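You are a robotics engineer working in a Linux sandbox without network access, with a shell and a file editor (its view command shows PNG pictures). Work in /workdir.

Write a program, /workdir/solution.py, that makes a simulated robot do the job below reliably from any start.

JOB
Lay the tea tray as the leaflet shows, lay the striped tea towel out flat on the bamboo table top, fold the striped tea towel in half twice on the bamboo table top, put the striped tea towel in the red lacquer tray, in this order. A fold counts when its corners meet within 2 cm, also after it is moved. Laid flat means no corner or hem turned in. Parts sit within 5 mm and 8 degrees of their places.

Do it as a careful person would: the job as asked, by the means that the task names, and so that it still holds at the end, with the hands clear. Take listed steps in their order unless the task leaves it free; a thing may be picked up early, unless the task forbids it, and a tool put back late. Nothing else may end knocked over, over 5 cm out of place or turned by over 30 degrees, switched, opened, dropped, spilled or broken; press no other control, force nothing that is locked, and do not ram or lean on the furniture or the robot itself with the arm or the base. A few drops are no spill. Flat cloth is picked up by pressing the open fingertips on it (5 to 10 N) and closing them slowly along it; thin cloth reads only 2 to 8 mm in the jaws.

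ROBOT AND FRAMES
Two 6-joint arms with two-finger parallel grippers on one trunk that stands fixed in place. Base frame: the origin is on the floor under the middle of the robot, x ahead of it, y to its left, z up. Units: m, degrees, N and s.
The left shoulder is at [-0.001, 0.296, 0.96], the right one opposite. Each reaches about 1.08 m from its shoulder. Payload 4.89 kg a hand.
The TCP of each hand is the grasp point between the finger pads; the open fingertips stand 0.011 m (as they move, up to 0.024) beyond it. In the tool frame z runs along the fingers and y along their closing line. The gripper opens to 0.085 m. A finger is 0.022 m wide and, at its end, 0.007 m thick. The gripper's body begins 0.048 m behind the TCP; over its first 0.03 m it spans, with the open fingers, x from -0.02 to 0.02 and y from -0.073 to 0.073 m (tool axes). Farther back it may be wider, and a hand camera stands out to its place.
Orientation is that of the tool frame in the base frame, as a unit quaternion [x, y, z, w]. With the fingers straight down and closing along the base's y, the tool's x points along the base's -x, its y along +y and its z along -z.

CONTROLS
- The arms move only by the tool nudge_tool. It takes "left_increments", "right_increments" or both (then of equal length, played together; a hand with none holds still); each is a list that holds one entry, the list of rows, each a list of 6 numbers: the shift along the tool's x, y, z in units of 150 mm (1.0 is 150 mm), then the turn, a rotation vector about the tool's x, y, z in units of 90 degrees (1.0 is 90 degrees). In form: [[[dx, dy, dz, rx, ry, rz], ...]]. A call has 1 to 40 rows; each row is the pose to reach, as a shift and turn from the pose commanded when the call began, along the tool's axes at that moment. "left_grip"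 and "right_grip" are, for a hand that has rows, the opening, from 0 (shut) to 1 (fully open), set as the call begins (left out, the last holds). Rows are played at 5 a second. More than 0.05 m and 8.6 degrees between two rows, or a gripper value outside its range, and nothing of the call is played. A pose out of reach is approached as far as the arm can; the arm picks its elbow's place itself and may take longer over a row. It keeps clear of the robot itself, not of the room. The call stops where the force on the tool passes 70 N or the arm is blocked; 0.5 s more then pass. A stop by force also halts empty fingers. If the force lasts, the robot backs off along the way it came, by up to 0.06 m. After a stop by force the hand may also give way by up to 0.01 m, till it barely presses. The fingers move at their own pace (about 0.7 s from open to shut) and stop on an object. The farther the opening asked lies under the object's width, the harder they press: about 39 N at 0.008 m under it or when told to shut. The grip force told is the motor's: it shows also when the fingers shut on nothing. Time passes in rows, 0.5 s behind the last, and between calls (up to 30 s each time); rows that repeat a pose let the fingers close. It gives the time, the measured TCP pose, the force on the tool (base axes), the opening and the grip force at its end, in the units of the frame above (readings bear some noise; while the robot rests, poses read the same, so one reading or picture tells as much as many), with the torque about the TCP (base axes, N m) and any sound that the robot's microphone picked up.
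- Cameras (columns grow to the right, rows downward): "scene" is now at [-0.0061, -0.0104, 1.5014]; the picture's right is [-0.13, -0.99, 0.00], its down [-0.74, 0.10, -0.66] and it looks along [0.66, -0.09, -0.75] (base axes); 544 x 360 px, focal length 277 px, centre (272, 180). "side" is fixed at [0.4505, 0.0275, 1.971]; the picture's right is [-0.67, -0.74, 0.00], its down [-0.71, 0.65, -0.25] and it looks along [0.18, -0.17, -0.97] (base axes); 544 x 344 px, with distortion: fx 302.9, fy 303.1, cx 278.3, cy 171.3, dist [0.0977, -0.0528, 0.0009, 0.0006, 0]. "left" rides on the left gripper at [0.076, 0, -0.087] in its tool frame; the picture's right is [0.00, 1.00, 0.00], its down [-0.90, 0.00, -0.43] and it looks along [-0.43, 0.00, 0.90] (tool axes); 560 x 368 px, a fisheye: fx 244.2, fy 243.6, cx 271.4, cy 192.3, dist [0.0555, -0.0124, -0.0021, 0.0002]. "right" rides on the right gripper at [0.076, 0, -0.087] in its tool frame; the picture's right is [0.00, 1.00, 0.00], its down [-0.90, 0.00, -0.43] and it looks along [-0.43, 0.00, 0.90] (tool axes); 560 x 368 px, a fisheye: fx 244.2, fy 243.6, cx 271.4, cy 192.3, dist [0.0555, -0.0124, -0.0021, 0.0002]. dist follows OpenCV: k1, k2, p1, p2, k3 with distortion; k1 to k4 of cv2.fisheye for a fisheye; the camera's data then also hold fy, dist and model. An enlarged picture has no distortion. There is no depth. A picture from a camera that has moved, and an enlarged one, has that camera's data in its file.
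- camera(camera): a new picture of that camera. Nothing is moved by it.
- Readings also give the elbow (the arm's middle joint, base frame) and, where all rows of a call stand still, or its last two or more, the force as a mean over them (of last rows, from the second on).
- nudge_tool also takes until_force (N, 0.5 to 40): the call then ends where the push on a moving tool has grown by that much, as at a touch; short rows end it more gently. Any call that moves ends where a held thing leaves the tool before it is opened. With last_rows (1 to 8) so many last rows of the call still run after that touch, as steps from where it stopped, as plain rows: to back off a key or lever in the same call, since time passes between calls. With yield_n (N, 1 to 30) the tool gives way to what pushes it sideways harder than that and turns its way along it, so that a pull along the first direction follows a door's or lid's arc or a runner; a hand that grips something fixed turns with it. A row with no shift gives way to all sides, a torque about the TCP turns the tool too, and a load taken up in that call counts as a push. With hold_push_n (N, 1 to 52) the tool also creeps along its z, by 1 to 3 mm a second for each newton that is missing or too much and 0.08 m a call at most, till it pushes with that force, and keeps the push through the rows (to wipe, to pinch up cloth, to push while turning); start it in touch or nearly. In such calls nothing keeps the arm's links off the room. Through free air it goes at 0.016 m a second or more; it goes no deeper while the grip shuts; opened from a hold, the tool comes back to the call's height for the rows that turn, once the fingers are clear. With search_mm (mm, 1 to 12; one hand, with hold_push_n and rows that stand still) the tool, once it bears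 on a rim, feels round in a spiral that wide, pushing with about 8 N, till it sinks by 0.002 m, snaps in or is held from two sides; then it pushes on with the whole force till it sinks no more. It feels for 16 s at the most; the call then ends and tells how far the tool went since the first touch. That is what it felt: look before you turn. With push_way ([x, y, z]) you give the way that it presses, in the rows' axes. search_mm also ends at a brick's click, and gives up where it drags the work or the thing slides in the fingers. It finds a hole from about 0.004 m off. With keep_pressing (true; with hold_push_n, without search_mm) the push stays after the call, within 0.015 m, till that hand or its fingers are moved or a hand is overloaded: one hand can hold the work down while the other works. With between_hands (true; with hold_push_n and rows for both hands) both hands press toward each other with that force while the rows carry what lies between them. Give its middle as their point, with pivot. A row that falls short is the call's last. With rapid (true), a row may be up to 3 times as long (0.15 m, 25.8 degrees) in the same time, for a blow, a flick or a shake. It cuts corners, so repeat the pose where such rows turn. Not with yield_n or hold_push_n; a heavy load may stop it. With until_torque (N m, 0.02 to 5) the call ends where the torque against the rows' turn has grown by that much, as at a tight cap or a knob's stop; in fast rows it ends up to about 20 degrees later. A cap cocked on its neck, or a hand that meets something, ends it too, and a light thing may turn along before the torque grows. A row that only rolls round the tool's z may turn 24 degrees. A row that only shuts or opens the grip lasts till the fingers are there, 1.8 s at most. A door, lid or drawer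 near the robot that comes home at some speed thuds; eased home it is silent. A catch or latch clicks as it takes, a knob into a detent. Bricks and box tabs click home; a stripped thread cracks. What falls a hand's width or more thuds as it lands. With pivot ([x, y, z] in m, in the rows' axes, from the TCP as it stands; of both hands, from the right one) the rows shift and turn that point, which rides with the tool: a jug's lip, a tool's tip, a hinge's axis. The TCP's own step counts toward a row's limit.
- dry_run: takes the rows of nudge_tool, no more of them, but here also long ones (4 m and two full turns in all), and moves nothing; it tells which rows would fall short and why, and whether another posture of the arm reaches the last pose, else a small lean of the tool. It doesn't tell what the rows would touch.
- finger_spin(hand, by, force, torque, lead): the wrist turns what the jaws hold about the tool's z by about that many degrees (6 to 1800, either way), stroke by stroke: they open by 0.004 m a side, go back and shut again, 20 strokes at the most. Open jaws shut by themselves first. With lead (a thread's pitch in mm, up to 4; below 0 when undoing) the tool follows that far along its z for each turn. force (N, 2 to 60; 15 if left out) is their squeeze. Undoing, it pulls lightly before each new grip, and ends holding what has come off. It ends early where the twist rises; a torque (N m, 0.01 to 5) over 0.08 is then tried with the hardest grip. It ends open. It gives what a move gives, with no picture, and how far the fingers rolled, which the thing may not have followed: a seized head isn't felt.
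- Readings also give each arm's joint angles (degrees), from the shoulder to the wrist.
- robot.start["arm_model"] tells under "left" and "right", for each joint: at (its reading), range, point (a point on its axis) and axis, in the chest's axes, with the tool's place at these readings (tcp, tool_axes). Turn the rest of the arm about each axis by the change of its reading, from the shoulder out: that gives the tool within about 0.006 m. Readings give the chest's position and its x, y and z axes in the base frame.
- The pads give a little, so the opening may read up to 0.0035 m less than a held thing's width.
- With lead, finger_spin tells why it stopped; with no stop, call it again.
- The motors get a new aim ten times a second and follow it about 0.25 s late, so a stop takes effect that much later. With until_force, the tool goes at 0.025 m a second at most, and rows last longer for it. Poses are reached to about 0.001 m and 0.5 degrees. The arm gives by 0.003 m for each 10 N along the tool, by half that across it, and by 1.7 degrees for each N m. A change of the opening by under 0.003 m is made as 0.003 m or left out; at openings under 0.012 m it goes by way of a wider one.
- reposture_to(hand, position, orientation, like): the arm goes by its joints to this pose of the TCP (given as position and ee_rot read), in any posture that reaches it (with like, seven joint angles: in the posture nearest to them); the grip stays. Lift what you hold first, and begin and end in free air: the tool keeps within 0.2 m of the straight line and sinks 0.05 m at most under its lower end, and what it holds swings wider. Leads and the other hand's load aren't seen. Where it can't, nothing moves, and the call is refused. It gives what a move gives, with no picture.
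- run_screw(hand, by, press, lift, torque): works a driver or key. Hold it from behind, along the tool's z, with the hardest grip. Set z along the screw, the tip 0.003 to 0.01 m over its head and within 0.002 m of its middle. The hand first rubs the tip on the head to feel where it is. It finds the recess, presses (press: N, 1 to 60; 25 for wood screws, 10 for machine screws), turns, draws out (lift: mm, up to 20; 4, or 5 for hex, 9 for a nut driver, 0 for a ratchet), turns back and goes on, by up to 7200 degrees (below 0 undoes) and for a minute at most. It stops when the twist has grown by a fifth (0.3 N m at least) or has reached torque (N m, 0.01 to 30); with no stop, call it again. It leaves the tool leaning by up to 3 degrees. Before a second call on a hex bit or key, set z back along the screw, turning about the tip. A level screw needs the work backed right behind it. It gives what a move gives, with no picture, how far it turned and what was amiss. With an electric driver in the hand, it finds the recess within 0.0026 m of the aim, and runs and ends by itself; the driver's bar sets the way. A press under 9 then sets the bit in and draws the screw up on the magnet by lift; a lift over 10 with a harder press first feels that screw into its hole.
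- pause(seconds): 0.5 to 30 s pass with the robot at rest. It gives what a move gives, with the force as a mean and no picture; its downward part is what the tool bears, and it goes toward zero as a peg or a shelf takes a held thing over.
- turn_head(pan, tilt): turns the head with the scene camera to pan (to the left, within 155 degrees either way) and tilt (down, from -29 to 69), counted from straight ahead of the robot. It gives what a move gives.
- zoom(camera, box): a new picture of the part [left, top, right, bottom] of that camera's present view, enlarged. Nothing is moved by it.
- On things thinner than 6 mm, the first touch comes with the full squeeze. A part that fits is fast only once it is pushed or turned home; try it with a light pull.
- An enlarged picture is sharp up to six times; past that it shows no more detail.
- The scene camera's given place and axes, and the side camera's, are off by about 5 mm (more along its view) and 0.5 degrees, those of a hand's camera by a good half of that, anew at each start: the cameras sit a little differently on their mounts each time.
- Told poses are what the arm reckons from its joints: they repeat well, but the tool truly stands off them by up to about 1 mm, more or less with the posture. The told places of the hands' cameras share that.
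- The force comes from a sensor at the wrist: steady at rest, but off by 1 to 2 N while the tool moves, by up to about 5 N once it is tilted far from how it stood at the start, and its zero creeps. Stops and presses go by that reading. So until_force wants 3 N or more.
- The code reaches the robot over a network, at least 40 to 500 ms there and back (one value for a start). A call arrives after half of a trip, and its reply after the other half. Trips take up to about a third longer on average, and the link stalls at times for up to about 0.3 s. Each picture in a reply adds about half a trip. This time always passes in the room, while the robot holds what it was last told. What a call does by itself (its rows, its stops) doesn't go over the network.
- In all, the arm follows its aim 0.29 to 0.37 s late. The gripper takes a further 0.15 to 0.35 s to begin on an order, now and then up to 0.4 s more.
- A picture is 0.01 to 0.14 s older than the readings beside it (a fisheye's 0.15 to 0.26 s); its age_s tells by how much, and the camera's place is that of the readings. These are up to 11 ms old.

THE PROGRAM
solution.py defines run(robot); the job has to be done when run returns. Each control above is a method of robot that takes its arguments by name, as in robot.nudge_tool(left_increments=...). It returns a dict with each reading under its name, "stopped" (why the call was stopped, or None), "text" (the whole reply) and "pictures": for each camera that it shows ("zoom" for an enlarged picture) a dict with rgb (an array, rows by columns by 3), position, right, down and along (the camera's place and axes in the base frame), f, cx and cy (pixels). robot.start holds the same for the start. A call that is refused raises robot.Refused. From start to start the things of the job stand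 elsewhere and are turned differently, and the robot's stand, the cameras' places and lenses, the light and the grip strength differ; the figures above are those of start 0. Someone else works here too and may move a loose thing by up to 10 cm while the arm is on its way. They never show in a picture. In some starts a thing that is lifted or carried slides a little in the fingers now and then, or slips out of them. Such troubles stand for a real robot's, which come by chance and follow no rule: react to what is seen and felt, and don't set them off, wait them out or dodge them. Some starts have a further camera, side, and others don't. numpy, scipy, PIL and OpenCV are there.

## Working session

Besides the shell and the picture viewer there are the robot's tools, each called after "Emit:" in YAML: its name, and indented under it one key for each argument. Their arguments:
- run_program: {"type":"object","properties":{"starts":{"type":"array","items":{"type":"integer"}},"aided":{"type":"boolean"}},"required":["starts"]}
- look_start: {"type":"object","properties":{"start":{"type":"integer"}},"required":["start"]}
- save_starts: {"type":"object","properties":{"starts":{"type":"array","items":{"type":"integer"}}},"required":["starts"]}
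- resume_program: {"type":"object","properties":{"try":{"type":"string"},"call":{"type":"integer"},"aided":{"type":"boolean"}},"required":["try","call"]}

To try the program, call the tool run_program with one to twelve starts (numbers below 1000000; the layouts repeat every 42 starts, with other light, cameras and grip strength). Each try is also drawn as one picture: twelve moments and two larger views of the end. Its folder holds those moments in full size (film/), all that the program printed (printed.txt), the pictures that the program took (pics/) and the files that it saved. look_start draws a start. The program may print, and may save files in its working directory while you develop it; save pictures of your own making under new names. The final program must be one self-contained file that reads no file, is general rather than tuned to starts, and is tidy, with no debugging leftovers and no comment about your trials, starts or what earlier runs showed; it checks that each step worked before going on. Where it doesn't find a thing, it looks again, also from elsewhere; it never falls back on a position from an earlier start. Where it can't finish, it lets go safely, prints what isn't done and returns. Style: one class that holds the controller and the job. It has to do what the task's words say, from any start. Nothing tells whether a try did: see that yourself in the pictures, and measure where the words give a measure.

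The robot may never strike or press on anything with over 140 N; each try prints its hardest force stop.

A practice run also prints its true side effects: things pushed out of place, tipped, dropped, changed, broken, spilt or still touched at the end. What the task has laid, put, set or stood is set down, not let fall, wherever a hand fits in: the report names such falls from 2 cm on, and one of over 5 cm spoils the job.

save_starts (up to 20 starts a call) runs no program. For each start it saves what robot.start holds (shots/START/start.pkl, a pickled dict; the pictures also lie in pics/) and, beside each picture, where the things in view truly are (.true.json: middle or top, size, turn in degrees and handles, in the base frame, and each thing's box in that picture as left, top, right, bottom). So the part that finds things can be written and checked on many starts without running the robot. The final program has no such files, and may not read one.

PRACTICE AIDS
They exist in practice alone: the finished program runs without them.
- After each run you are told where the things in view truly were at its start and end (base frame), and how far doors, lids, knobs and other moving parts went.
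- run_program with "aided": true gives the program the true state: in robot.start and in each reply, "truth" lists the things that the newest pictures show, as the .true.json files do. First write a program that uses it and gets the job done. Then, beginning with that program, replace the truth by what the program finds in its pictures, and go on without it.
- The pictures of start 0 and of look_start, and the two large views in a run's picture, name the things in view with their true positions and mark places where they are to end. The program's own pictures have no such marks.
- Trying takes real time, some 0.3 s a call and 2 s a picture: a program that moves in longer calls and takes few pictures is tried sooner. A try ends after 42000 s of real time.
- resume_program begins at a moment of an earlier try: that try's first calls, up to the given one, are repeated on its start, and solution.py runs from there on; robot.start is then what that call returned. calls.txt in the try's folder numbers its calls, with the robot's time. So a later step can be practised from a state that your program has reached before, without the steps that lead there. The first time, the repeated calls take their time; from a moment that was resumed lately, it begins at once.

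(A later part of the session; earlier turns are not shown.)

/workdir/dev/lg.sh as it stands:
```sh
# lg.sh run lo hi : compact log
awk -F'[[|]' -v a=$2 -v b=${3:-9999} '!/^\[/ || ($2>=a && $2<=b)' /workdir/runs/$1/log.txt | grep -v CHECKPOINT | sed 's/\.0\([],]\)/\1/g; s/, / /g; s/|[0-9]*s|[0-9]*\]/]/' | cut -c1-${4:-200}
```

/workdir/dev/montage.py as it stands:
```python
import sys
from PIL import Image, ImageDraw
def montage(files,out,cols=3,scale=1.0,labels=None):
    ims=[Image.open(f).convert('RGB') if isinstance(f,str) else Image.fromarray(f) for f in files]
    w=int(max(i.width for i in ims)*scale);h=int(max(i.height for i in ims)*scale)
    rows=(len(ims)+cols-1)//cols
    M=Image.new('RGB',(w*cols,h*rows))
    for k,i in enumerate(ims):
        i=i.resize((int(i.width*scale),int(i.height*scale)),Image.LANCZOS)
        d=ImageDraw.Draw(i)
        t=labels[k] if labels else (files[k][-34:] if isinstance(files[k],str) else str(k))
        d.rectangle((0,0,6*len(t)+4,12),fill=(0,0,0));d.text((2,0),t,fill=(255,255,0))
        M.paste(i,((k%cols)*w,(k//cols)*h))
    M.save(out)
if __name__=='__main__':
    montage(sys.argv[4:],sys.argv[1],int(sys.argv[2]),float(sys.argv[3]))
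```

```bash
cd /workdir; sed -n 420,530p src/60_cloth.py; cat src/30_clothvision.py
```

```text
                raise RuntimeError("a hand was stopped at the table's edge")
        if set(poses) <= set(self.holding()):
            return True
        self.move({h: [way[3], way[0]] for h, way in poses.items()}, 0.03, grip=widest)
        return False

    def second_fold(self, sheet, skew):
        """Takes one end of the towel by its corners and turns it over like a page.
        The skew is how much longer one diagonal of the flat towel was; the outermost corner is then another one."""
        for sheet in self.turn_to_edge(sheet, HALVED[::-1], -1, self.lane + 0.04):
            corners = {"left": sheet[3] - (0, 0.006), "right": sheet[0]}
            if self.scoop({h: (corner[1], *SCOOP[h]) for h, corner in corners.items()}, 0.066):
                break
        half, paths = (self.tip("left")[1] - self.tip("right")[1]) / 2 - 0.001, {}
        for hand, (way, lean) in SCOOP.items():
            start = self.tip(hand) - 0.003 * SIDE[hand] * Y
            end = vec(sheet[1:3].mean(0) + SIDE[hand] * half * unit(sheet[2] - sheet[1]), TABLE + 0.006)
            end[:2] += corners[hand][0] - start[0] + 0.0035 + 0.45 * skew, 0.0005
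            held, last = vec(way - 90, lean * towards(way)), vec(TURNED[hand], 0, -BRUSH * SIDE[hand])
            paths[hand] = [self.leaned(hand, start + share * (end - start) + (0, -SIDE[hand] * slack, height), yaw, lean, 0)
                           for share, height, rolled, slack, flatter in PAGE
                           for yaw, *lean in [held + rolled * (last - held) - flatter * SIDE[hand] * Z]]
        self.carry(paths, speed=0.1, hold=1)
        self.set_grip(HANDS, 0.02, hold=4)
        self.move({h: [self.shifted(h, (0, 0.032 * SIDE[h], 0.008))] for h in HANDS}, speed=0.05)
        return self.folded(QUARTERED[::-1])

    def slip_off(self, hands, by):
        """Opens the fingers just enough to leave a fold lying, and draws them away."""
        self.move({h: [self.shifted(h, 0.007 * Z)] for h in hands}, speed=0.01, grip=0.022, hold=4)
        self.lift_off(hands, by, speed=0.06)

    def folded(self, size, **tolerances):
        sheet = lies_as(self.survey(), size, **tolerances)
        if sheet is None:
            raise RuntimeError("the fold came out uneven")
        return sheet

    def put_in_tray(self, sheet):
        """Takes the folded towel where its corners meet and draws it low over the rim, so that it never hangs.
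        It trails like a cart, and so comes square in the tray at the end of a pull along the diagonal."""
        for sheet in self.turn_to_edge(sheet, QUARTERED, 1, self.lane):
            self.find_red_tray()
            self.rest("right")
            if self.scoop({"left": (sheet[3, 1], -45, 40, 1)}, OPEN):
                break
        middle, turn = self.red_tray
        yaw, goal = self.at("left")[3], vec(middle, TABLE) + rot(Z, turn) @ (0.05, 0.068, 0.013)
        spots, swings = min((trailing_track(self.tip("left"), goal, turn + way) for way in range(38, 58, 2)),
                            key=lambda track: abs(track[1][-1] - turn + 87))
        path = [self.leaned("left", spot, yaw + swing, BRUSH * towards(yaw + swing - 90), 0)
                for spot, swing in zip(spots, swings)]
        self.carry({"left": path}, speed=0.06, turn=25, hold=1)
        self.slip_off(["left"], vec(0.025 * towards(turn + 45), 0.035))
        self.settle_in_tray()

    def settle_in_tray(self):
        """Sees that the towel lies folded within the tray, and slides it to the middle if it hangs over the rim."""
        for _ in range(3):
            middle = self.red_tray[0]
            pic = self.look_down(middle - (0, 0.08), 0.45, 0.25)
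            view = towel_view(pic, middle, 0.2, self.front, height=RED_FLOOR + 0.004)
            sheet = lies_as(view, QUARTERED[::-1], blunt=(0.013, 0.013, 0.0085, 0.013), over=(0.007, 0.012))
            if sheet is None:
                break
            middle, turn = self.red_tray = find_red_tray(pic, middle) or self.find_red_tray()
            if depth_in(self.red_tray, sheet).min() > -0.003:
                return
            spin = turn + 90 - heading(sheet[2:].sum(0) - sheet[:2].sum(0))
            self.slide(sheet.mean(0), 0, [vec(middle + 0.008 * unit(middle - sheet.mean(0)), spin)])
        raise RuntimeError("the towel came to lie untidily in the tray")

    # ---------------------------------------------------------------- the job

    def put_towel_away(self):
        self.find_red_tray()
        for lying in ["heaped"] + 9 * ["folded"]:
            try:
                flat = self.spread_towel(lying)
                skew = norm(flat[0] - flat[2]) - norm(flat[1] - flat[3])
                return self.put_in_tray(self.second_fold(self.first_fold(flat), skew))
            except RuntimeError as trouble:
                self.recover(trouble)
            if self.now["time_s"] > PATIENCE:
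                break
        raise RuntimeError("the towel would not stay neatly folded")

    def work(self):
        """Does the steps in their order; where one can't be finished, lets go and says what isn't done."""
        steps = (("finding the table and the tea tray", self.find_workplace, self.put_part_down),
                 ("laying the tea tray", self.lay_tea_tray, self.put_part_down),
                 ("spreading and folding the towel into the red tray", self.put_towel_away, self.put_towel_down),
                 ("seeing that the tea tray is still laid", self.lay_tea_tray, self.put_part_down))
        troubles = (RuntimeError, self.robot.Refused)
        for number, (_, step, let_go) in enumerate(steps):
            try:
                step()
            except troubles as trouble:
                print(f"Stopped, as {trouble}. Not done: {'; '.join(name for name, _, _ in steps[number:])}.")
                with contextlib.suppress(*troubles):
                    let_go()
                break
        for hand in HANDS if self.tray is not None else ():
            with contextlib.suppress(*troubles):
                self.rest(hand)


def towel_view(pic, centre, half, front, back=np.inf, height=0.002):
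    """The table from above: its points, and which of them are towel, teal cloth, paper, and in view.
    What is pale before the table's front or behind the leaflet's foot is no stripe."""
    points = grid(centre, half, VIEW_STEP, TABLE + height)
    tone, seen = sample(pic, points)
    made = materials(tone)
    teal = grown(grown(made["teal"] & seen & (tone[..., 0] < 0.75), -1), 1)
    green, blue = hues(tone)
    pale = (green > 0.08) & (blue > 0.19) & (blue + green > 0.29) & seen & (points[..., 0] > front)
    cloth = grown(grown(teal | pale & grown(teal, 11) & (points[..., 0] < back - 0.004), 2), -2)
    cloth = grown(grown(ndimage.binary_fill_holes(cloth), -1), 1)
    paper = grown(largest(grown(pale & ~cloth, -4), points[..., 0] > back), 4)
    return {"points": points, "towel": largest(cloth, teal), "teal": teal, "paper": paper, "seen": seen}


def covered(view):
    """The area that the towel covers, as a share of its whole."""
    return view["towel"].sum() * VIEW_STEP ** 2 / TOWEL.prod()


def extent(view):
    """The towel's greatest length as it lies."""
    return np.ptp(view["points"][view["towel"]][:, :2] @ towards(np.arange(0, 180, 10)).T, axis=0).max()


def outline(view):
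    """The towel's outline in even steps, anticlockwise, and where it is the towel's own edge."""
    contours, _ = cv2.findContours(view["towel"].astype(np.uint8), cv2.RETR_EXTERNAL, cv2.CHAIN_APPROX_NONE)
    if not contours or len(contours[0]) < 60:
        return np.zeros((0, 2)), np.zeros(0, bool)
    j, i = contours[0][:, 0].T
    line = ndimage.gaussian_filter1d(view["points"][i, j, :2], 1.0, axis=0, mode="wrap")
    own = ndimage.binary_erosion(view["seen"], iterations=3)[i, j]
    along = vec(0, np.cumsum(norm(np.diff(line, axis=0))))
    even = np.arange(0, along[-1], VIEW_STEP)
    return np.stack([np.interp(even, along, c) for c in line.T], 1), np.interp(even, along, own) > 0.5


def stripe_edges(view, inside):
    """The stripes' edges within a mask, as complex numbers: the squares of the tone's slopes."""
    gx, gy = np.gradient(cv2.GaussianBlur(view["teal"].astype(np.float32), (0, 0), 1.5))
    return ((gx + 1j * gy) ** 2)[inside]


def stripe_heading(view, centre, radius):
    """Which way the stripes run about a point."""
    inside = grown(view["towel"], -3) & (norm(view["points"][..., :2] - centre[:2]) < radius)
    return np.angle(stripe_edges(view, inside).sum(), deg=True) / 2 + 90


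def rucked(view):
    """Whether stripes bend or break off well inside the outline, as they do where the top layer is out of place."""
    edges = stripe_edges(view, grown(view["towel"], -8))
    askew = np.abs(np.angle(edges * edges.sum().conj(), deg=True)) > 50
    return np.sqrt(np.abs(edges[askew])).sum() * VIEW_STEP > 0.02


def find_tips(view):
    """The points of the outline as (tip, inward way, flaw); a true corner lying flat has a flaw under 1.
    The tip is where the hems meet, even if the cloth is curled there."""
    line, own = outline(view)
    before, after = (np.roll(line, k, axis=0) - line for k in (22, -22))
    angles = (heading(before.T) - heading(after.T)) % 360
    tips, steps = [], np.arange(12, 32)
    for i in np.flatnonzero((angles < 135) & (angles == ndimage.minimum_filter1d(angles, 31, mode="wrap"))):
        arms = [(i + side * steps) % len(line) for side in (-1, 1)]
        if not own[i] or own[np.hstack(arms)].mean() < 0.7:
            continue
        fits = [np.polyfit(steps, line[arm], 1) for arm in arms]
        (a, p), (b, q) = [(unit(slope), start) for slope, start in fits]
        bent = max(norm(np.vander(steps, 2) @ fit - line[arm]).max() for fit, arm in zip(fits, arms))
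        meeting = p + a * np.linalg.lstsq(np.c_[a, -b], q - p, rcond=None)[0][0]
        blunt, inward = norm(meeting - line).min(), unit(a + b)
        flaws = (abs((heading(a) - heading(b)) % 360 - 90) / 20, bent / 0.003, blunt / 0.015)
        tips.append((meeting if blunt < 0.014 else line[i], inward, norm(flaws)))
    return tips


def end_of(view, line, way):
    """The towel's outermost point in some way, and the way from there into the cloth."""
    tip = line[np.argmax(line @ way)]
    cloth = view["points"][view["towel"]][:, :2]
    return tip, unit(cloth[norm(cloth - tip) < 0.05].mean(0) - tip)


def plain_length(view, start, way):
    """How far a narrow band runs from a point before it meets a stripe or leaves the cloth."""
    band = np.arange(0.01, 0.15, VIEW_STEP)[:, None, None] * towards(way) + np.outer((-0.004, 0.004), towards(way + 90))
    cells = np.moveaxis((start + band - view["points"][0, 0, :2]) / VIEW_STEP, -1, 0)
    return VIEW_STEP * np.cumprod(ndimage.map_coordinates(view["teal"], cells, order=0).all(1)).sum()


def short_edges(view):
    """The short edges that lie open behind a doubled towel, the clearest first; no stripe crosses them.
    For each: the hand for its corner, the corner, the ways along it and into the cloth, and its other end."""
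    (line, _), edges = outline(view), []
    for tip, middle, flaw in find_tips(view):
        for hand in HANDS:
            along, inward = towards(heading(middle) + 45 * SIDE[hand] * np.array([1, -1]))
            plain = max(plain_length(view, tip + depth * inward, heading(along) + askew)
                        for depth in (0.02, 0.026) for askew in (-8, 0, 8))
            beside = (np.abs((line - tip) @ inward) < 0.07) & (norm(line - tip) < TOWEL[1] + 0.02)
            end = end_of(view, line[beside], along - 0.3 * inward)
            lacking = abs(norm(end[0] - tip) - TOWEL[1])
            crossing = wrap(stripe_heading(view, tip + 0.08 * along + 0.02 * inward, 0.04) - heading(along), 180)
            if flaw < 2 and tip[0] > line[:, 0].mean() and (plain > 0.07 or abs(crossing) < 25) and lacking < 0.08:
                edges.append((flaw + 20 * lacking - 10 * plain, hand, tip, along, inward, end))
    return [edge[1:] for edge in sorted(edges, key=lambda edge: edge[0])]


def lies_open(view):
    """Whether most of the towel is spread, with its stripes running across the table's depth."""
    middle = view["points"][view["towel"]].mean(0)
    return covered(view) > 0.65 and abs(wrap(stripe_heading(view, middle, 0.12) - 90, 180)) < 30


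def edge_ends(view, way):
    """For each hand, its corner of the edge that faces that way: (tip, way along the hem, way inward)."""
    (line, _), tips, ends = outline(view), find_tips(view), {}
    turn = wrap(stripe_heading(view, line.mean(0), 0.12) - 90, 180)
    for hand in HANDS:
        outward = towards(heading(way + SIDE[hand] * Y) + turn)
        end = line[np.argmax(line @ outward)]
        near = [t for t in tips if norm(t[0] - end) < 0.025 and t[1] @ outward < -0.9]
        tip, inward, _ = min(near + [(end, -outward, 3.0)], key=lambda t: t[2])
        ends[hand] = (tip, *towards(heading(inward) + 45 * SIDE[hand] * way[0] * np.array([1, -1])))
    return ends


def fit_sheet(view):
    """The four corners of the towel as it lies (near right, far right, far left, near left), and the
    largest distance between its outline and the straight sides, away from the corners."""
    line, own = outline(view)
    if len(line) == 0 or own.mean() < 0.9:
        return None
    box = cv2.boxPoints(cv2.minAreaRect(line.astype(np.float32))).astype(float)
    corners = box[np.argsort(heading((box - box.mean(0)).T))]
    for _ in range(2):
        sides = []
        nearest = side_distances(line, corners).argmin(0)
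        for k in range(4):
            if np.sum(nearest == k) < 10:
                return None
            sides.append(cv2.fitLine(1000 * line[nearest == k], cv2.DIST_HUBER, 0, 0.01, 0.001).reshape(2, 2))
        corners = np.array([p + a * np.linalg.lstsq(np.c_[a, -b], q - p, rcond=None)[0][0]
                            for (a, p), (b, q) in zip(np.roll(sides, 1, axis=0), sides)]) / 1000
    plain = line[norm(line - corners[:, None]).min(0) > 0.04]
    return corners, np.percentile(vec(0, side_distances(plain, corners).min(0)), 99)


def lies_as(view, size, slack=0.016, blunt=0.013, over=(0.012, 0.012)):
    """The towel's corners if it covers a neat rectangle of that size (along x, along y), else None."""
    sheet, uneven = fit_sheet(view) or (None, np.inf)
    if uneven > slack or (corner_gaps(view, sheet) > blunt).any() or rucked(view):
        return None
    excess = norm(np.roll(sheet, -1, axis=0) - sheet) - np.tile(size, 2)
    return sheet if -slack < excess.min() and (excess < np.tile(over, 2)).all() else None


def corner_gaps(view, sheet):
    """How far the cloth stays from each corner; a curled one leaves a gap."""
    return norm(outline(view)[0] - sheet[:, None]).min(1)


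def side_distances(points, corners):
    sides = (np.roll(corners, -1, axis=0) - corners)[:, None]
    offsets = points - corners[:, None]
    share = np.clip((offsets * sides).sum(-1) / (sides ** 2).sum(-1), 0, 1)
    return norm(offsets - share[..., None] * sides)


def find_red_tray(pic, centre):
    """The red tray's middle and the heading of its length, or None."""
    points = grid(centre, 0.35, VIEW_STEP, TABLE + RED_RIM)
    tone, seen = sample(pic, points)
    red = largest(grown(grown(grown(materials(tone)["red"] & seen, 3), -6), 3))
    if red.sum() < 0.25 * RED_TRAY.prod() / VIEW_STEP ** 2:
        return None
    middle, size, angle = cv2.minAreaRect(points[red][:, :2].astype(np.float32))
    if np.abs(np.sort(size)[::-1] - RED_TRAY).max() > 0.015:
        return None
    return np.array(middle), wrap(angle + 90 * (size[0] < size[1]), 180)


def depth_in(red_tray, points):
    """How far inside the red tray's outline points lie."""
    middle, turn = red_tray
    return (RED_TRAY / 2 - np.abs((points[..., :2] - middle) @ rot(Z, turn)[:2, :2])).min(-1)
```

```bash
cd /workdir; python3 dev/f5.py 068 2>&1 | cut -c1-900; cat dev/t82.py; cat dev/e28.py; cat dev/mk.sh
```

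```text
337: TEA@104 D O D O F O F flat@237 s flat@248 D O F flat@304 s flat@315 O F flat@355 s flat@366 h17/10 h17/9 h21/4 q14 q14 q16/12 q18/14 TEA@470 **END@471 2869s**
     
339: TEA@106 D O F flat@167 s flat@178 h25/22X [194: the fold came out uneven.] p p D O F flat@268 h21/21X [284: the fold came out uneven.] p p p p D O D KeyError: 'time'
341: TEA@110 D O F flat@171 h17/16 h17/16 h17/17 q21/21 q22/21 q22/21 q23/23 TEA@271 **END@272 1112s**
     
342: TEA@110 D p p p p p D O D O F flat@317 s flat@328 h15 h14 h15 q14 q14 q19/15 q16 TEA@429 **END@430 2790s**
     
343: TEA@92 D O flat@129 s O F flat@180 h4 h3 h4 q8 q8 q14 q11 TEA@284 **END@285 1343s**
     
344: TEA@92 D O D O F flat@185 s s flat@204 O F flat@244 s flat@255 h17/8 h17/9 h17/8 h17/9 h17/9 q29/18X [330: the fold came out uneven.] p p p D O D KeyError: 'time'
345: TEA@128 D O F flat@189 s flat@200 h6 h6 h6 h5 q17/16 q19/19 q19/18 q20/19 TEA@314 **END@315 1415s**
     
348: TEA@88 D O F flat@149 h7 h6 h6 h6 h7 h7 q11 q12 q14 q13 TEA@283 **END@284 1246s**
     
349: TEA@104 D O F flat@165 s O F D O F D O F flat@328 s s flat@347 D O F flat@403 s s KeyError: 'time'
351: TEA@93 D O F flat@154 s flat@165 h6 h5 h6 h6 h6 q9 q10 q14 q12 q12 TEA@299 **END@300 1234s**
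     
358: TEA@104 D O F flat@165 s flat@176 O F flat@216 s flat@227 h13 h13 h13 h13 h13 q15X [302: the fold came out uneven.] p p D O F D O F flat@432 KeyError: 'time'
361: TEA@92 [106: the towel has left the fingers.] p D O F flat@172 h7 h7 h7 q10 q11 q12 q13 TEA@276 **END@277 1440s**
     
# what turn_to_edge saw
exec(open('/workdir/dev/util.py').read())
r=lambda v:str(np.round(v).astype(int).tolist()).replace(', ',' ')
for spec in sys.argv[1:]:
    run,g=spec.split(':'); d='/workdir/runs/'+run.replace('_','_start'); s=pickle.load(open(sorted(glob.glob(d+'/state*.pkl'))[0],'rb')); O=vec(s['front'],s['wall'])
    print(spec,'lane',r(1000*(s['lane']-s['wall'])),'red',r(1000*(s['red_tray'][0]-O)),r(s['red_tray'][1]))
    L=None
    for k,n in enumerate(map(int,g.split(','))):
        p=lookpic(d+f'/look{n:03d}.pkl'); sh=fit_sheet(towel_view(p,vec(s['front']+.2,s['lane']+.03),.31,s['front'],s['back']))[0]
        if k==0: L=norm(sh[[2,3]]-sh[[1,0]])[::1,None]
        j=sh.copy(); j[[0,3]]=sh[[1,2]]+L*unit(sh[0]+sh[3]-sh[1]-sh[2])
        print(n,r(1000*(sh-O)),'reckoned',r(1000*(j[[0,3]]-O)),'turn %.1f'%(90-heading(j[3]-j[0])),'axis %.1f'%heading(sh[1]+sh[2]-sh[0]-sh[3]))
LIMIT=2400
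def closeup(s,spot):
    old,s.tag=s.tag,'close'
    s.rest('right')
    s.travel({'left':s.leaned('left',vec(spot[0]+.056,spot[1],TABLE+.1))},TABLE+.09,grip=OPEN)
    s.look('left',vec(spot,TABLE+.008),.045); s.tag=old; s.cloth('close')
def second_fold(s,sheet,skew):
    r=TeaJob.second_fold(s,sheet,skew); closeup(s,r[2]-(.012,.012)); return r
Dev.second_fold=second_fold
def press(s,poses,force,**k):
    TeaJob.press(s,poses,force,**k); s.log('   push',force,[s.now[h+'_force'][2] for h in poses])
Dev.press=press
def run(robot):
    global S
    s=S=Dev(robot)
    try:
        s.work(); s.log('END')
        m,t=s.red_tray; closeup(s,m+rot(Z,t)[:2,:2]@(.06,.075))
    except Exception: print(traceback.format_exc())
cd /workdir; cat src/[0-8]*.py dev/debug.py dev/hooks.py $1 > solution.py; python3 -c "import ast;ast.parse(open('solution.py').read())"
```

```bash
cd /workdir; sh dev/lg.sh 068_start344 255 335 200 | grep -v "^ *push" | head -120
```

```text
[255] TOWEL check0 [[377 618 6] [29 614 10] [24 323 1] [377 325 1]] 1.0 0.75 [0 0.0848]
[255] SHEET True ([357 295 357 298] 0.0015 [5 4 1 4]) area 1.008
[258]    push 8 [8.4 7.9]
[260] pinch {'left': [0.6359 -0.0898 0.7658 -90.1275 -0 -0] 'right': [0.6354 -0.3461 0.7658 89.8725 0 0]}  [0.0024 0.0024]
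[262] TOWEL carry [[-41 618 41] [-66 614 39] [-50 324 41] [-50 328 42]] 0.07 0.956 [0.0024 0.0024]
[264] TOWEL carry [[40 621 1] [44 614 16] [38 324 5] [36 327 4]] 0.51 0.763 [0.0024 0.0024]
[266] TOWEL laid [[40 621 1] [44 614 16] [38 324 5] [36 327 4]] 0.51 0.763 [0.0024 0.0024]
[266]    tips [[201 600 11] [198 343 9]] [[-0.4 -0.3 1.4] [-2 -0.7 0.9]]
[271] TOWEL check1 [[40 621 1] [44 614 16] [38 324 5] [36 327 4]] 0.52 0.756 [0.0224 0.0852]
[271] SHEET True ([178 299 177 302] 0.0017 [4 1 1 4]) area 1.020
[275]    push 9 [8.5]
[277] STOP stopped in row 10 (left hand): the held thing left the tool; the commanded pose is now the measured one
[277] SHORT left [0.6035 -0.1777 0.766 -71.4483 -0.0408 -0.2529] [0.6026 -0.1761 0.7582 -71.4483 -0.1599 -0.0261] [] [ 38.  56.  63. 120.  90. -33.]
[281] TOWEL check1 [[314 597 1] [307 592 16] [17 586 4] [20 587 3]] 0.51 0.756 [0.0852 0.0852]
[281] SHEET True ([290 177 302 173] 0.0035 [1 1 5 6]) area 0.994
[285]    push 9 [8.5]
[291] TOWEL check1 [[269 607 1] [262 603 16] [-19 593 -17] [-17 595 -16]] 0.5 0.756 [0.0852 0.0852]
[291] SHEET True ([294 176 275 176] 0.0125 [6 2 4 4]) area 0.955
[295]    push 9 [9.2]
[301] TOWEL check1 [[269 607 1] [261 603 16] [-19 594 -13] [-17 595 -13]] 0.5 0.756 [0.0852 0.0852]
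[301] SHEET True ([296 176 278 177] 0.0145 [7 1 4 5]) area 0.966
[305]    push 9 [9.4]
[311] TOWEL check1 [[267 606 1] [260 601 16] [-19 592 -14] [-18 594 -13]] 0.5 0.756 [0.0852 0.0852]
[311] SHEET True ([295 177 276 177] 0.0143 [8 1 3 5]) area 0.964
[323] TOWEL faces [[268 605 1] [261 600 16] [-18 591 30] [-18 585 22]] 0.49 0.77 [0.0024 0.0024]
[323]    tips [[-13 571 6] [-13 441 5]] [[-0.7 0.6 1.8] [-1.6 0.3 0.6]]
[325] TOWEL carry [[273 607 1] [266 600 18] [249 603 38] [256 595 29]] 0.24 0.778 [0.0024 0.0024]
[330] TOWEL check2 [[272 624 1] [267 622 15] [256 629 25] [273 622 15]] 0.25 0.765 [0.0196 0.0852]
[330] SHEET False ([138 194 141 179] 0.0019 [2 6 16 2]) area 0.995
Taking the towel anew: the fold came out uneven.
[330] put_towel_down [] -> None
[332] find_red_tray [] -> [[0.5851 0.1062] -5.3145]
[334] TOWEL check0 [[272 624 1] [267 622 15] [256 629 25] [273 622 15]] 0.25 0.765 [0.0196 0.0852]
[334] SHEET False ([138 193 141 180] 0.0024 [2 6 15 1]) area 0.249
Traceback (most recent call last):
  File "solution.py" line 1902 in run
    s.work(); s.log('END')
    ~~~~~~^^
  File "solution.py" line 1753 in work
    step()
    ~~~~^^
  File "solution.py" line 1735 in put_towel_away
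    flat = self.spread_towel(lying)
  File "solution.py" line 1407 in spread_towel
    sheet = lies_as(view TOWEL 0.012 0.035)
  File "solution.py" line 1873 in lies_as
    if time.time()-S.t0>LIMIT and size.prod()>.1: raise KeyError('time')
                                                  ^^^^^^^^^^^^^^^^^^^^^^
KeyError: 'time'
```

```bash
cd /workdir; for r in 344 345 348 351 358; do echo $r $(ls runs/068_start$r/look*.pkl | sed 's/.*look//;s/.pkl//' | tr '\n' ' '); done
```

```text
344 003 005 007 009 011 013 015 017 026 028 030 032 041 043 045 047 056 058 060 062 071 073 075 077 086 088 090 092 095 097 104 106 108 113 120 122 124 129 136 138 140 145 152 154 156 161 168 170 172 174 185 204 211 213 215 220 227 229 231 233 244 255 262 264 265 266 271 281 291 301 311 322 323 325 330 332 334 348 362 369 371 373 378 385 387 389 394 401 403 405 410
345 003 005 007 009 011 013 015 017 025 027 029 031 033 044 046 048 050 052 062 064 066 068 077 079 081 083 092 094 096 098 107 109 111 113 122 124 126 128 131 133 140 142 144 149 156 158 160 165 172 174 176 178 189 200 207 209 210 211 216 226 236 246 257 258 260 265 268 277 287 289 299 302 303 308 310 312 314 317
348 003 005 007 009 011 013 015 017 026 028 030 032 041 043 045 047 056 058 060 062 071 073 075 077 086 088 091 093 100 102 104 109 116 118 120 125 132 134 136 138 149 156 158 159 160 165 175 185 195 205 215 226 227 229 234 237 246 256 258 268 271 272 277 279 281 283 286
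351 003 005 007 009 011 013 015 017 026 028 030 032 042 044 046 048 057 059 061 063 072 074 076 078 087 089 091 093 096 098 105 107 109 114 121 123 125 130 137 139 141 143 154 165 172 174 175 176 181 191 201 211 221 232 233 235 240 243 252 262 272 274 284 287 288 293 295 297 299 302
358 003 005 007 009 011 013 015 017 021 023 025 027 029 038 040 042 044 053 055 057 059 068 070 072 074 083 085 087 089 098 100 102 104 107 109 116 118 120 125 132 134 136 141 148 150 152 154 165 176 183 185 187 192 199 201 203 205 216 227 234 236 237 238 243 253 263 273 283 294 295 297 302 304 306 320 327 329 331 336 343 345 347 352 359 361 363 365 376 383 385 387 392 399 401 403 408 415 417 419 421 432
```

```bash
cd /workdir; python3 dev/t82.py 068_344:271,281,291,301,311 068_345:216,226,236,246 068_348:165,175,185,195,205,215 068_351:181,191,201,211,221 068_358:243,253,263,273,283; for r in 345 348 351 358; do echo == $r; grep -A0 "TOWEL check1\|TOWEL faces\|TOWEL check2" runs/068_start$r/printed.txt | sed 's/, / /g' | cut -c1-140; done
```

```text
068_344:271,281,291,301,311 lane 472 red [152 795] -5
271 [[33 322] [211 322] [213 621] [36 624]] reckoned [[-89 324] [-89 623]] turn -0.1 axis -0.4
281 [[27 419] [317 426] [313 602] [11 591]] reckoned [[18 417] [11 593]] turn -2.0 axis 1.7
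291 [[-16 425] [277 436] [269 611] [-6 600]] reckoned [[-22 424] [-33 599]] turn -3.4 axis 2.3
301 [[-19 422] [277 435] [268 611] [-10 599]] reckoned [[-22 422] [-34 598]] turn -3.8 axis 2.5
311 [[-18 421] [277 434] [267 610] [-9 598]] reckoned [[-22 421] [-35 597]] turn -4.1 axis 2.5
068_345:216,226,236,246 lane 469 red [259 790] -7
216 [[34 313] [211 319] [210 614] [31 620]] reckoned [[-84 319] [-97 613]] turn -2.5 axis 0.1
226 [[26 413] [324 421] [315 596] [17 589]] reckoned [[29 413] [8 588]] turn -7.0 axis 1.5
236 [[-16 420] [272 412] [277 588] [-22 597]] reckoned [[-23 420] [-30 596]] turn -2.5 axis -1.5
246 [[-16 423] [270 413] [277 589] [-23 599]] reckoned [[-25 423] [-31 599]] turn -1.9 axis -1.9
068_348:165,175,185,195,205,215 lane 454 red [215 754] 2
165 [[34 300] [212 306] [212 600] [35 606]] reckoned [[-82 306] [-94 600]] turn -2.2 axis 0.2
175 [[26 405] [317 408] [317 584] [13 580]] reckoned [[23 405] [11 580]] turn -3.8 axis 0.6
185 [[-14 404] [278 416] [273 592] [-23 580]] reckoned [[-15 404] [-33 580]] turn -5.7 axis 2.3
195 [[-16 404] [277 414] [271 590] [-21 580]] reckoned [[-17 404] [-35 580]] turn -5.7 axis 2.0
205 [[-16 404] [276 414] [269 590] [-21 581]] reckoned [[-18 404] [-36 580]] turn -5.8 axis 1.9
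215 [[-17 404] [275 412] [270 589] [-21 580]] reckoned [[-18 403] [-36 580]] turn -5.7 axis 1.7
068_351:181,191,201,211,221 lane 447 red [182 769] -19
181 [[31 292] [208 295] [213 592] [34 597]] reckoned [[-89 297] [-92 594]] turn -0.7 axis -0.2
191 [[29 392] [323 395] [320 573] [17 567]] reckoned [[26 391] [15 568]] turn -3.8 axis 0.9
201 [[-16 398] [275 401] [273 576] [-22 576]] reckoned [[-22 399] [-32 574]] turn -3.4 axis 0.2
211 [[-16 397] [275 399] [273 576] [-21 574]] reckoned [[-22 397] [-32 574]] turn -3.4 axis 0.4
221 [[-17 398] [274 400] [273 576] [-21 576]] reckoned [[-23 399] [-32 574]] turn -3.1 axis 0.2
068_358:243,253,263,273,283 lane 455 red [296 779] -13
243 [[35 301] [212 305] [212 602] [35 604]] reckoned [[-84 304] [-90 600]] turn -1.2 axis 0.3
253 [[30 402] [318 411] [314 588] [11 573]] reckoned [[23 399] [12 576]] turn -3.4 axis 2.3
263 [[-14 406] [278 418] [271 593] [-18 582]] reckoned [[-18 406] [-31 581]] turn -4.4 axis 2.2
273 [[-16 405] [276 416] [269 592] [-16 581]] reckoned [[-19 405] [-33 580]] turn -4.5 axis 2.3
283 [[-16 405] [275 415] [268 591] [-15 582]] reckoned [[-21 405] [-34 581]] turn -4.2 axis 1.9
== 345
== 348
== 351
== 358
```

```bash
cd /workdir; sh dev/lg.sh 068_start341 160 275 170 | grep -v "^ *push" | grep "TOWEL\|SHEET\|tips\|pinch" ; ls runs/068_start341/look1[6-9]* runs/068_start341/look2*
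```

```text
[160] TOWEL carry [[-12 595 3] [301 584 1] [298 295 3] [-13 300 4]] 0.89 0.773 [0.0022 0.003]
[171] TOWEL check0 [[15 588 1] [368 585 1] [375 297 2] [22 293 2]] 0.99 0.749 [0 0.0851]
[171] SHEET True ([353 291 357 294] 0.0019 [0 3 4 3]) area 0.991
[176] pinch {'left': [0.7316 -0.1211 0.7658 -88.8859 0 -0] 'right': [0.7365 -0.3734 0.7658 91.1141 -0 0]}  [0.0022 0.0022]
[178] TOWEL carry [[-56 597 38] [-61 583 45] [-50 298 39] [-55 301 37]] 0.08 0.954 [0.0022 0.0022]
[180] TOWEL carry [[40 595 5] [50 581 9] [40 296 1] [39 300 5]] 0.5 0.767 [0.0022 0.0022]
[182] TOWEL laid [[40 595 5] [50 581 9] [40 296 1] [39 300 5]] 0.5 0.767 [0.0022 0.0022]
[182]    tips [[201 570 11] [200 319 11]] [[-0.6 -0.1 0.2] [0.8 -1.9 2.4]]
[187] TOWEL check1 [[40 594 4] [49 581 9] [40 296 1] [39 300 5]] 0.52 0.751 [0.0226 0.0851]
[187] SHEET True ([176 296 178 302] 0.0022 [3 1 1 5]) area 1.013
[195] TOWEL check1 [[315 573 5] [302 563 10] [19 567 1] [23 568 5]] 0.5 0.752 [0.0226 0.0851]
[195] SHEET True ([297 175 303 174] 0.0022 [1 2 5 3]) area 1.003
[205] TOWEL check1 [[271 576 4] [257 567 9] [-23 569 -13] [-23 571 -4]] 0.51 0.751 [0.0851 0.0851]
[205] SHEET True ([291 173 292 176] 0.0161 [2 2 4 12]) area 0.973
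[217] TOWEL faces [[271 576 4] [258 567 9] [-25 562 23] [-20 565 28]] 0.5 0.768 [0.003 0.003]
[217]    tips [[-13 546 4] [-12 420 6]] [[-0.2 -2.6 -1.1] [-0.5 2.2 2]]
[219] TOWEL carry [[274 577 6] [260 566 7] [273 564 32] [261 570 36]] 0.25 0.776 [0.0033 0.0033]
[224] TOWEL check2 [[278 570 1] [262 559 3] [277 572 11] [275 576 4]] 0.27 0.756 [0.02 0.0851]
[224] SHEET True ([151 182 151 179] 0.002 [2 8 2 2]) area 1.048
[227] TOWEL close [[278 570 1] [262 559 3] [277 572 11] [275 576 4]] 0.27 0.756 [0.0851 0.0851]
[236] TOWEL check2 [[87 519 1] [98 503 2] [84 517 11] [81 515 3]] 0.27 0.755 [0.0851 0.0851]
[236] SHEET True ([181 152 179 149] 0.0013 [2 3 5 3]) area 1.042
[244] TOWEL check2 [[-18 519 -4] [-7 503 1] [-23 517 6] [-24 516 -2]] 0.27 0.755 [0.0851 0.0851]
[244] SHEET True ([177 150 179 150] 0.0025 [4 2 6 1]) area 1.028
[256] TOWEL faces [[-12 514 22] [-4 500 5] [-17 510 28] [-19 511 26]] 0.25 0.768 [0.0048 0.0851]
[256]    tips [[-5 499 7] [53 189 259]] [[0.9 -1.1 2.3] [0.7 -0.1 1.1]]
[259] TOWEL carry [[327 816 37] [318 811 15] [322 825 41] [323 826 39]] 0.26 0.781 [0.0048 0.0851]
[260] TOWEL laid [[327 815 37] [318 810 15] [322 824 41] [323 826 39]] 0.26 0.781 [0.0048 0.0851]
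[260]    tips [[316 814 17] [53 189 259]] [[-1.2 -0.6 0.7] [0.9 -0.2 0.5]]
[265] TOWEL check2 [[344 823 8] [327 814 10] [342 828 19] [343 830 15]] 0.27 0.759 [0.0215 0.0851]
[265] SHEET True ([151 185 150 177] 0.001 [3 9 2 3]) area 1.045
[274] TOWEL close [[344 823 8] [327 814 10] [342 828 19] [343 830 15]] 0.27 0.759 [0.0851 0.0851]
runs/068_start341/look160.pkl
runs/068_start341/look171.pkl
runs/068_start341/look178.pkl
runs/068_start341/look180.pkl
runs/068_start341/look181.pkl
runs/068_start341/look182.pkl
runs/068_start341/look187.pkl
runs/068_start341/look195.pkl
runs/068_start341/look205.pkl
runs/068_start341/look216.pkl
runs/068_start341/look217.pkl
runs/068_start341/look219.pkl
runs/068_start341/look224.pkl
runs/068_start341/look227.pkl
runs/068_start341/look236.pkl
runs/068_start341/look244.pkl
runs/068_start341/look246.pkl
runs/068_start341/look256.pkl
runs/068_start341/look259.pkl
runs/068_start341/look260.pkl
runs/068_start341/look265.pkl
runs/068_start341/look267.pkl
runs/068_start341/look269.pkl
runs/068_start341/look271.pkl
runs/068_start341/look274.pkl
```

```bash
cd /workdir; python3 dev/lk2.py 3 520 068_341:171-235; cat dev/lk2.py
```

```text
# usage: lk2.py cols width run:lo-hi ...
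exec(open('/workdir/dev/util.py').read())
a=sys.argv; w=int(a[2]); L=[]
for spec in a[3:]:
    r,g=spec.split(':'); lo,hi=map(int,(g.split('-')*2)[:2])
    L+=[lookpic(f) for f in sorted(glob.glob(f'/workdir/runs/{r.replace("_","_start")}/look*.pkl')) if lo<=int(f.split('look')[-1][:-4])<=hi]
im=lambda p:cv2.resize(p['rgb'],(w,w*p['rgb'].shape[0]//p['rgb'].shape[1]),interpolation=cv2.INTER_AREA)
montage([im(p) for p in L],'view/m.jpg',int(a[1]),1,[p['file'].split('start')[-1][:-4].replace('look','')+' '+p['tag'] for p in L])
```

View /workdir/view/m.jpg

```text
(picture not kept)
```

```bash
cd /workdir; cat dev/t63.py; cat dev/t81.py; cat dev/util.py | head -60
```

```text
# fold 1: pinch centre against the middle stripe, and the outcome
exec(open('/workdir/dev/util.py').read())
import re,ast
def stripe_off(p,spot,way):
    across=vec(way[1],-way[0],0); across*=np.sign(across[0]); t=np.arange(-.02,.02,.0003)
    pts=vec(spot[:2],TABLE+.002)+t[:,None,None]*across+np.linspace(-.008,.008,9)[:,None]*vec(way,0)
    tone,_=sample(p,pts); r=tone[...,0].mean(1); w=np.clip(r-(r.min()+r.max())/2,0,None)
    return 1000*(w@t)/w.sum()
for pat in sys.argv[1:]:
  for d in sorted(glob.glob(f'/workdir/runs/{pat}_start*')):
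    L=open(d+'/log.txt').read().split('\n'); last=None
    for i,l in enumerate(L):
        m=re.match(r'\[(\d+)\|.*\] TOWEL check0 (\[\[.*\]\])',l)
        if m: last=int(m[1]),np.array(ast.literal_eval(m[2])); pin=None
        m=re.match(r'\[(\d+)\|.*\] pinch (\{.*\}) .*(\[[^\]]*\])$',l)
        if m: pin=ast.literal_eval(m[2]),m[3],'retry' in l
        m=re.match(r'\[(\d+)\|.*\] TOWEL check1 (\[\[.*\]\])',l)
        if m and last and pin:
            C=np.array(ast.literal_eval(m[2])); p=lookpic(d+f'/look{last[0]:03d}.pkl'); T=np.array(p['truth']['striped tea towel'][0]['own_corners'])
            q={h:np.array(v) for h,v in pin[0].items()}; t={h:v[:3]+fingertip(CREASE)*axes(v)[:,2] for h,v in q.items()}; way=unit((t['left']-t['right'])[:2])
            o=np.argsort(T[:,0]); near,far=o[:2],o[2:]; near=near[np.argsort(-T[near,1])]; far=far[np.argsort(-T[far,1])]
            e=(C[near]-C[far])[:,:2]; mid=(T[near]+T[far])/2
            print(d.split('/')[-1].replace('start',''),last[0],'stripe-pinch',['%.1f'%stripe_off(p,t[h],way) for h in HANDS],'mid-pinch',['%.1f'%(1000*(mid[k,0]-t[h][0])) for k,h in enumerate(HANDS)],'lean',[q[h][4:].round().astype(int).tolist() for h in HANDS],pin[1].replace('0.00',''),'R' if pin[2] else '','top-bottom',e.tolist()); last=None
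# corner gaps at flat checks after a stroke vs. truth
exec(open('/workdir/dev/util.py').read())
import re,ast
for pat in sys.argv[1:]:
  for d in sorted(glob.glob(f'/workdir/runs/{pat}_start*')):
    st=sorted(glob.glob(d+'/state*.pkl'))
    if not st: continue
    s=pickle.load(open(st[0],'rb')); stroked=False; prev=None; last=None
    for l in open(d+'/log.txt'):
        m=re.match(r'\[(\d+)\|\d+s\|(\d+)\] (.*)',l)
        if not m: continue
        n,x=int(m[1]),m[3]
        if x.startswith('stroke_out'): stroked=True
        if x.startswith('TOWEL check'): last=x[11]
        if x.startswith('SHEET') and last=='0':
            p=lookpic(d+f'/look{n:03d}.pkl'); v=towel_view(p,vec(s['front']+.2,s['lane']+.03),.31,s['front'],s['back']); f=fit_sheet(v) if covered(v)>.9 else None
            cur=None
            if f is not None:
                sh=f[0]; g=corner_gaps(v,sh); T=np.array(p['truth']['striped tea towel'][0]['own_corners']); o=[norm(T[:,:2]-c).argmin() for c in sh]
                inw=[1000*(T[o[k],:2]-sh[k])@unit(sh.mean(0)-sh[k]) for k in range(4)]; z=1000*(T[o,2]-TABLE); cur=(g,inw,z)
                if stroked and prev is not None:
                    for k in range(4):
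                        if g[k]>.0055: print(d.split('/')[-1].replace('start',''),n,'NR FR FL NL'.split()[k],'own',o[k],'gap %.1f -> %.1f'%(1000*prev[0][k],1000*g[k]),'in %.0f -> %.0f'%(prev[1][k],inw[k]),'z %.0f -> %.0f'%(prev[2][k],z[k]),x[6:11])
            prev=cur; stroked=False
import glob, json, pickle, sys
sys.path.insert(0,'/workdir/dev')
from montage import montage
from PIL import Image
for f in sorted(glob.glob('/workdir/src/[0-3]*.py')): exec(compile(open(f).read(),f,'exec'))
np.set_printoptions(precision=4, suppress=True, linewidth=200)
def truth(i):
    T={}
    for f in glob.glob(f'/workdir/shots/{i}/pics/*.true.json'):
        for t in json.load(open(f))['things']: T[t['name'],tuple(t.get('centre',t.get('top')))]=t
    return list(T.values())
def prep(pic):
    pic['tone']=toned(pic['rgb'],pic['mask']); return pic
def startpic(i,h):
    st=pickle.load(open(f'/workdir/shots/{i}/start.pkl','rb')); pic=st['pictures'][h]
    pic['mask']=unhidden(pic,np.array(st[h+'_position'])+finger_blocks(st[h+'_gripper_width'])@Rotation.from_quat(st[h+'_ee_rot']).as_matrix().T) if h!='scene' else np.ones(pic['rgb'].shape[:2],np.uint8)
    return prep(pic)
def filepic(f):
    pic={k:(np.array(v) if isinstance(v,list) else v) for k,v in json.load(open(f.replace('.png','.json'))).items()}
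    pic['rgb']=np.array(Image.open(f).convert('RGB')); pic['mask']=np.ones(pic['rgb'].shape[:2],np.uint8)
    return prep(pic)
def disp(tone,seen=None):
    im=np.clip(tone*np.array([190,150,95]),0,255).astype(np.uint8)
    if seen is not None: im[~seen]=im[~seen]//2+np.array([60,0,60],np.uint8)
    return im
def flip(im): return np.ascontiguousarray(im[::-1,::-1])
def lookpic(f):
    p=pickle.load(open(f,'rb')); im=cv2.imdecode(p.pop('png'),cv2.IMREAD_UNCHANGED); p['rgb']=np.ascontiguousarray(im[...,:3]); p['mask']=np.ascontiguousarray(im[...,3]); p['file']=f
    return prep(p)
def looks(pat,tag=None):
    out=[]
    for f in sorted(glob.glob(f'/workdir/runs/{pat}/**/look*.pkl',recursive=True)):
        p=lookpic(f)
        if tag is None or p['tag']==tag: out.append(p)
    return out
def drawview(pic,view,marks=(),truthc=None):
    tone,seen=sample(pic,view['points']); im=np.ascontiguousarray(disp(tone,seen)); o=view['points'][0,0,:2]
    px=lambda p:tuple(np.round((np.asarray(p)[:2]-o)/VIEW_STEP).astype(int)[::-1].tolist())
    im[view['towel']&~grown(view['towel'],-1)]=(255,255,0)
    tips=find_tips(view)
    for t,d,f in tips: cv2.line(im,px(t),px(t+.026*d),(255,0,0) if f<1 else (0,0,255),1)
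    for c in truthc if truthc is not None else []: cv2.circle(im,px(c),3,(255,0,255),1)
    for m in marks: cv2.circle(im,px(m),2,(0,255,0),-1)
    im=flip(im)
    for t,d,f in tips:
        u=px(t); cv2.putText(im,'%.1f'%f,(im.shape[1]-u[0]+3,im.shape[0]-u[1]),0,.35,(0,0,0),1)
    return im
```

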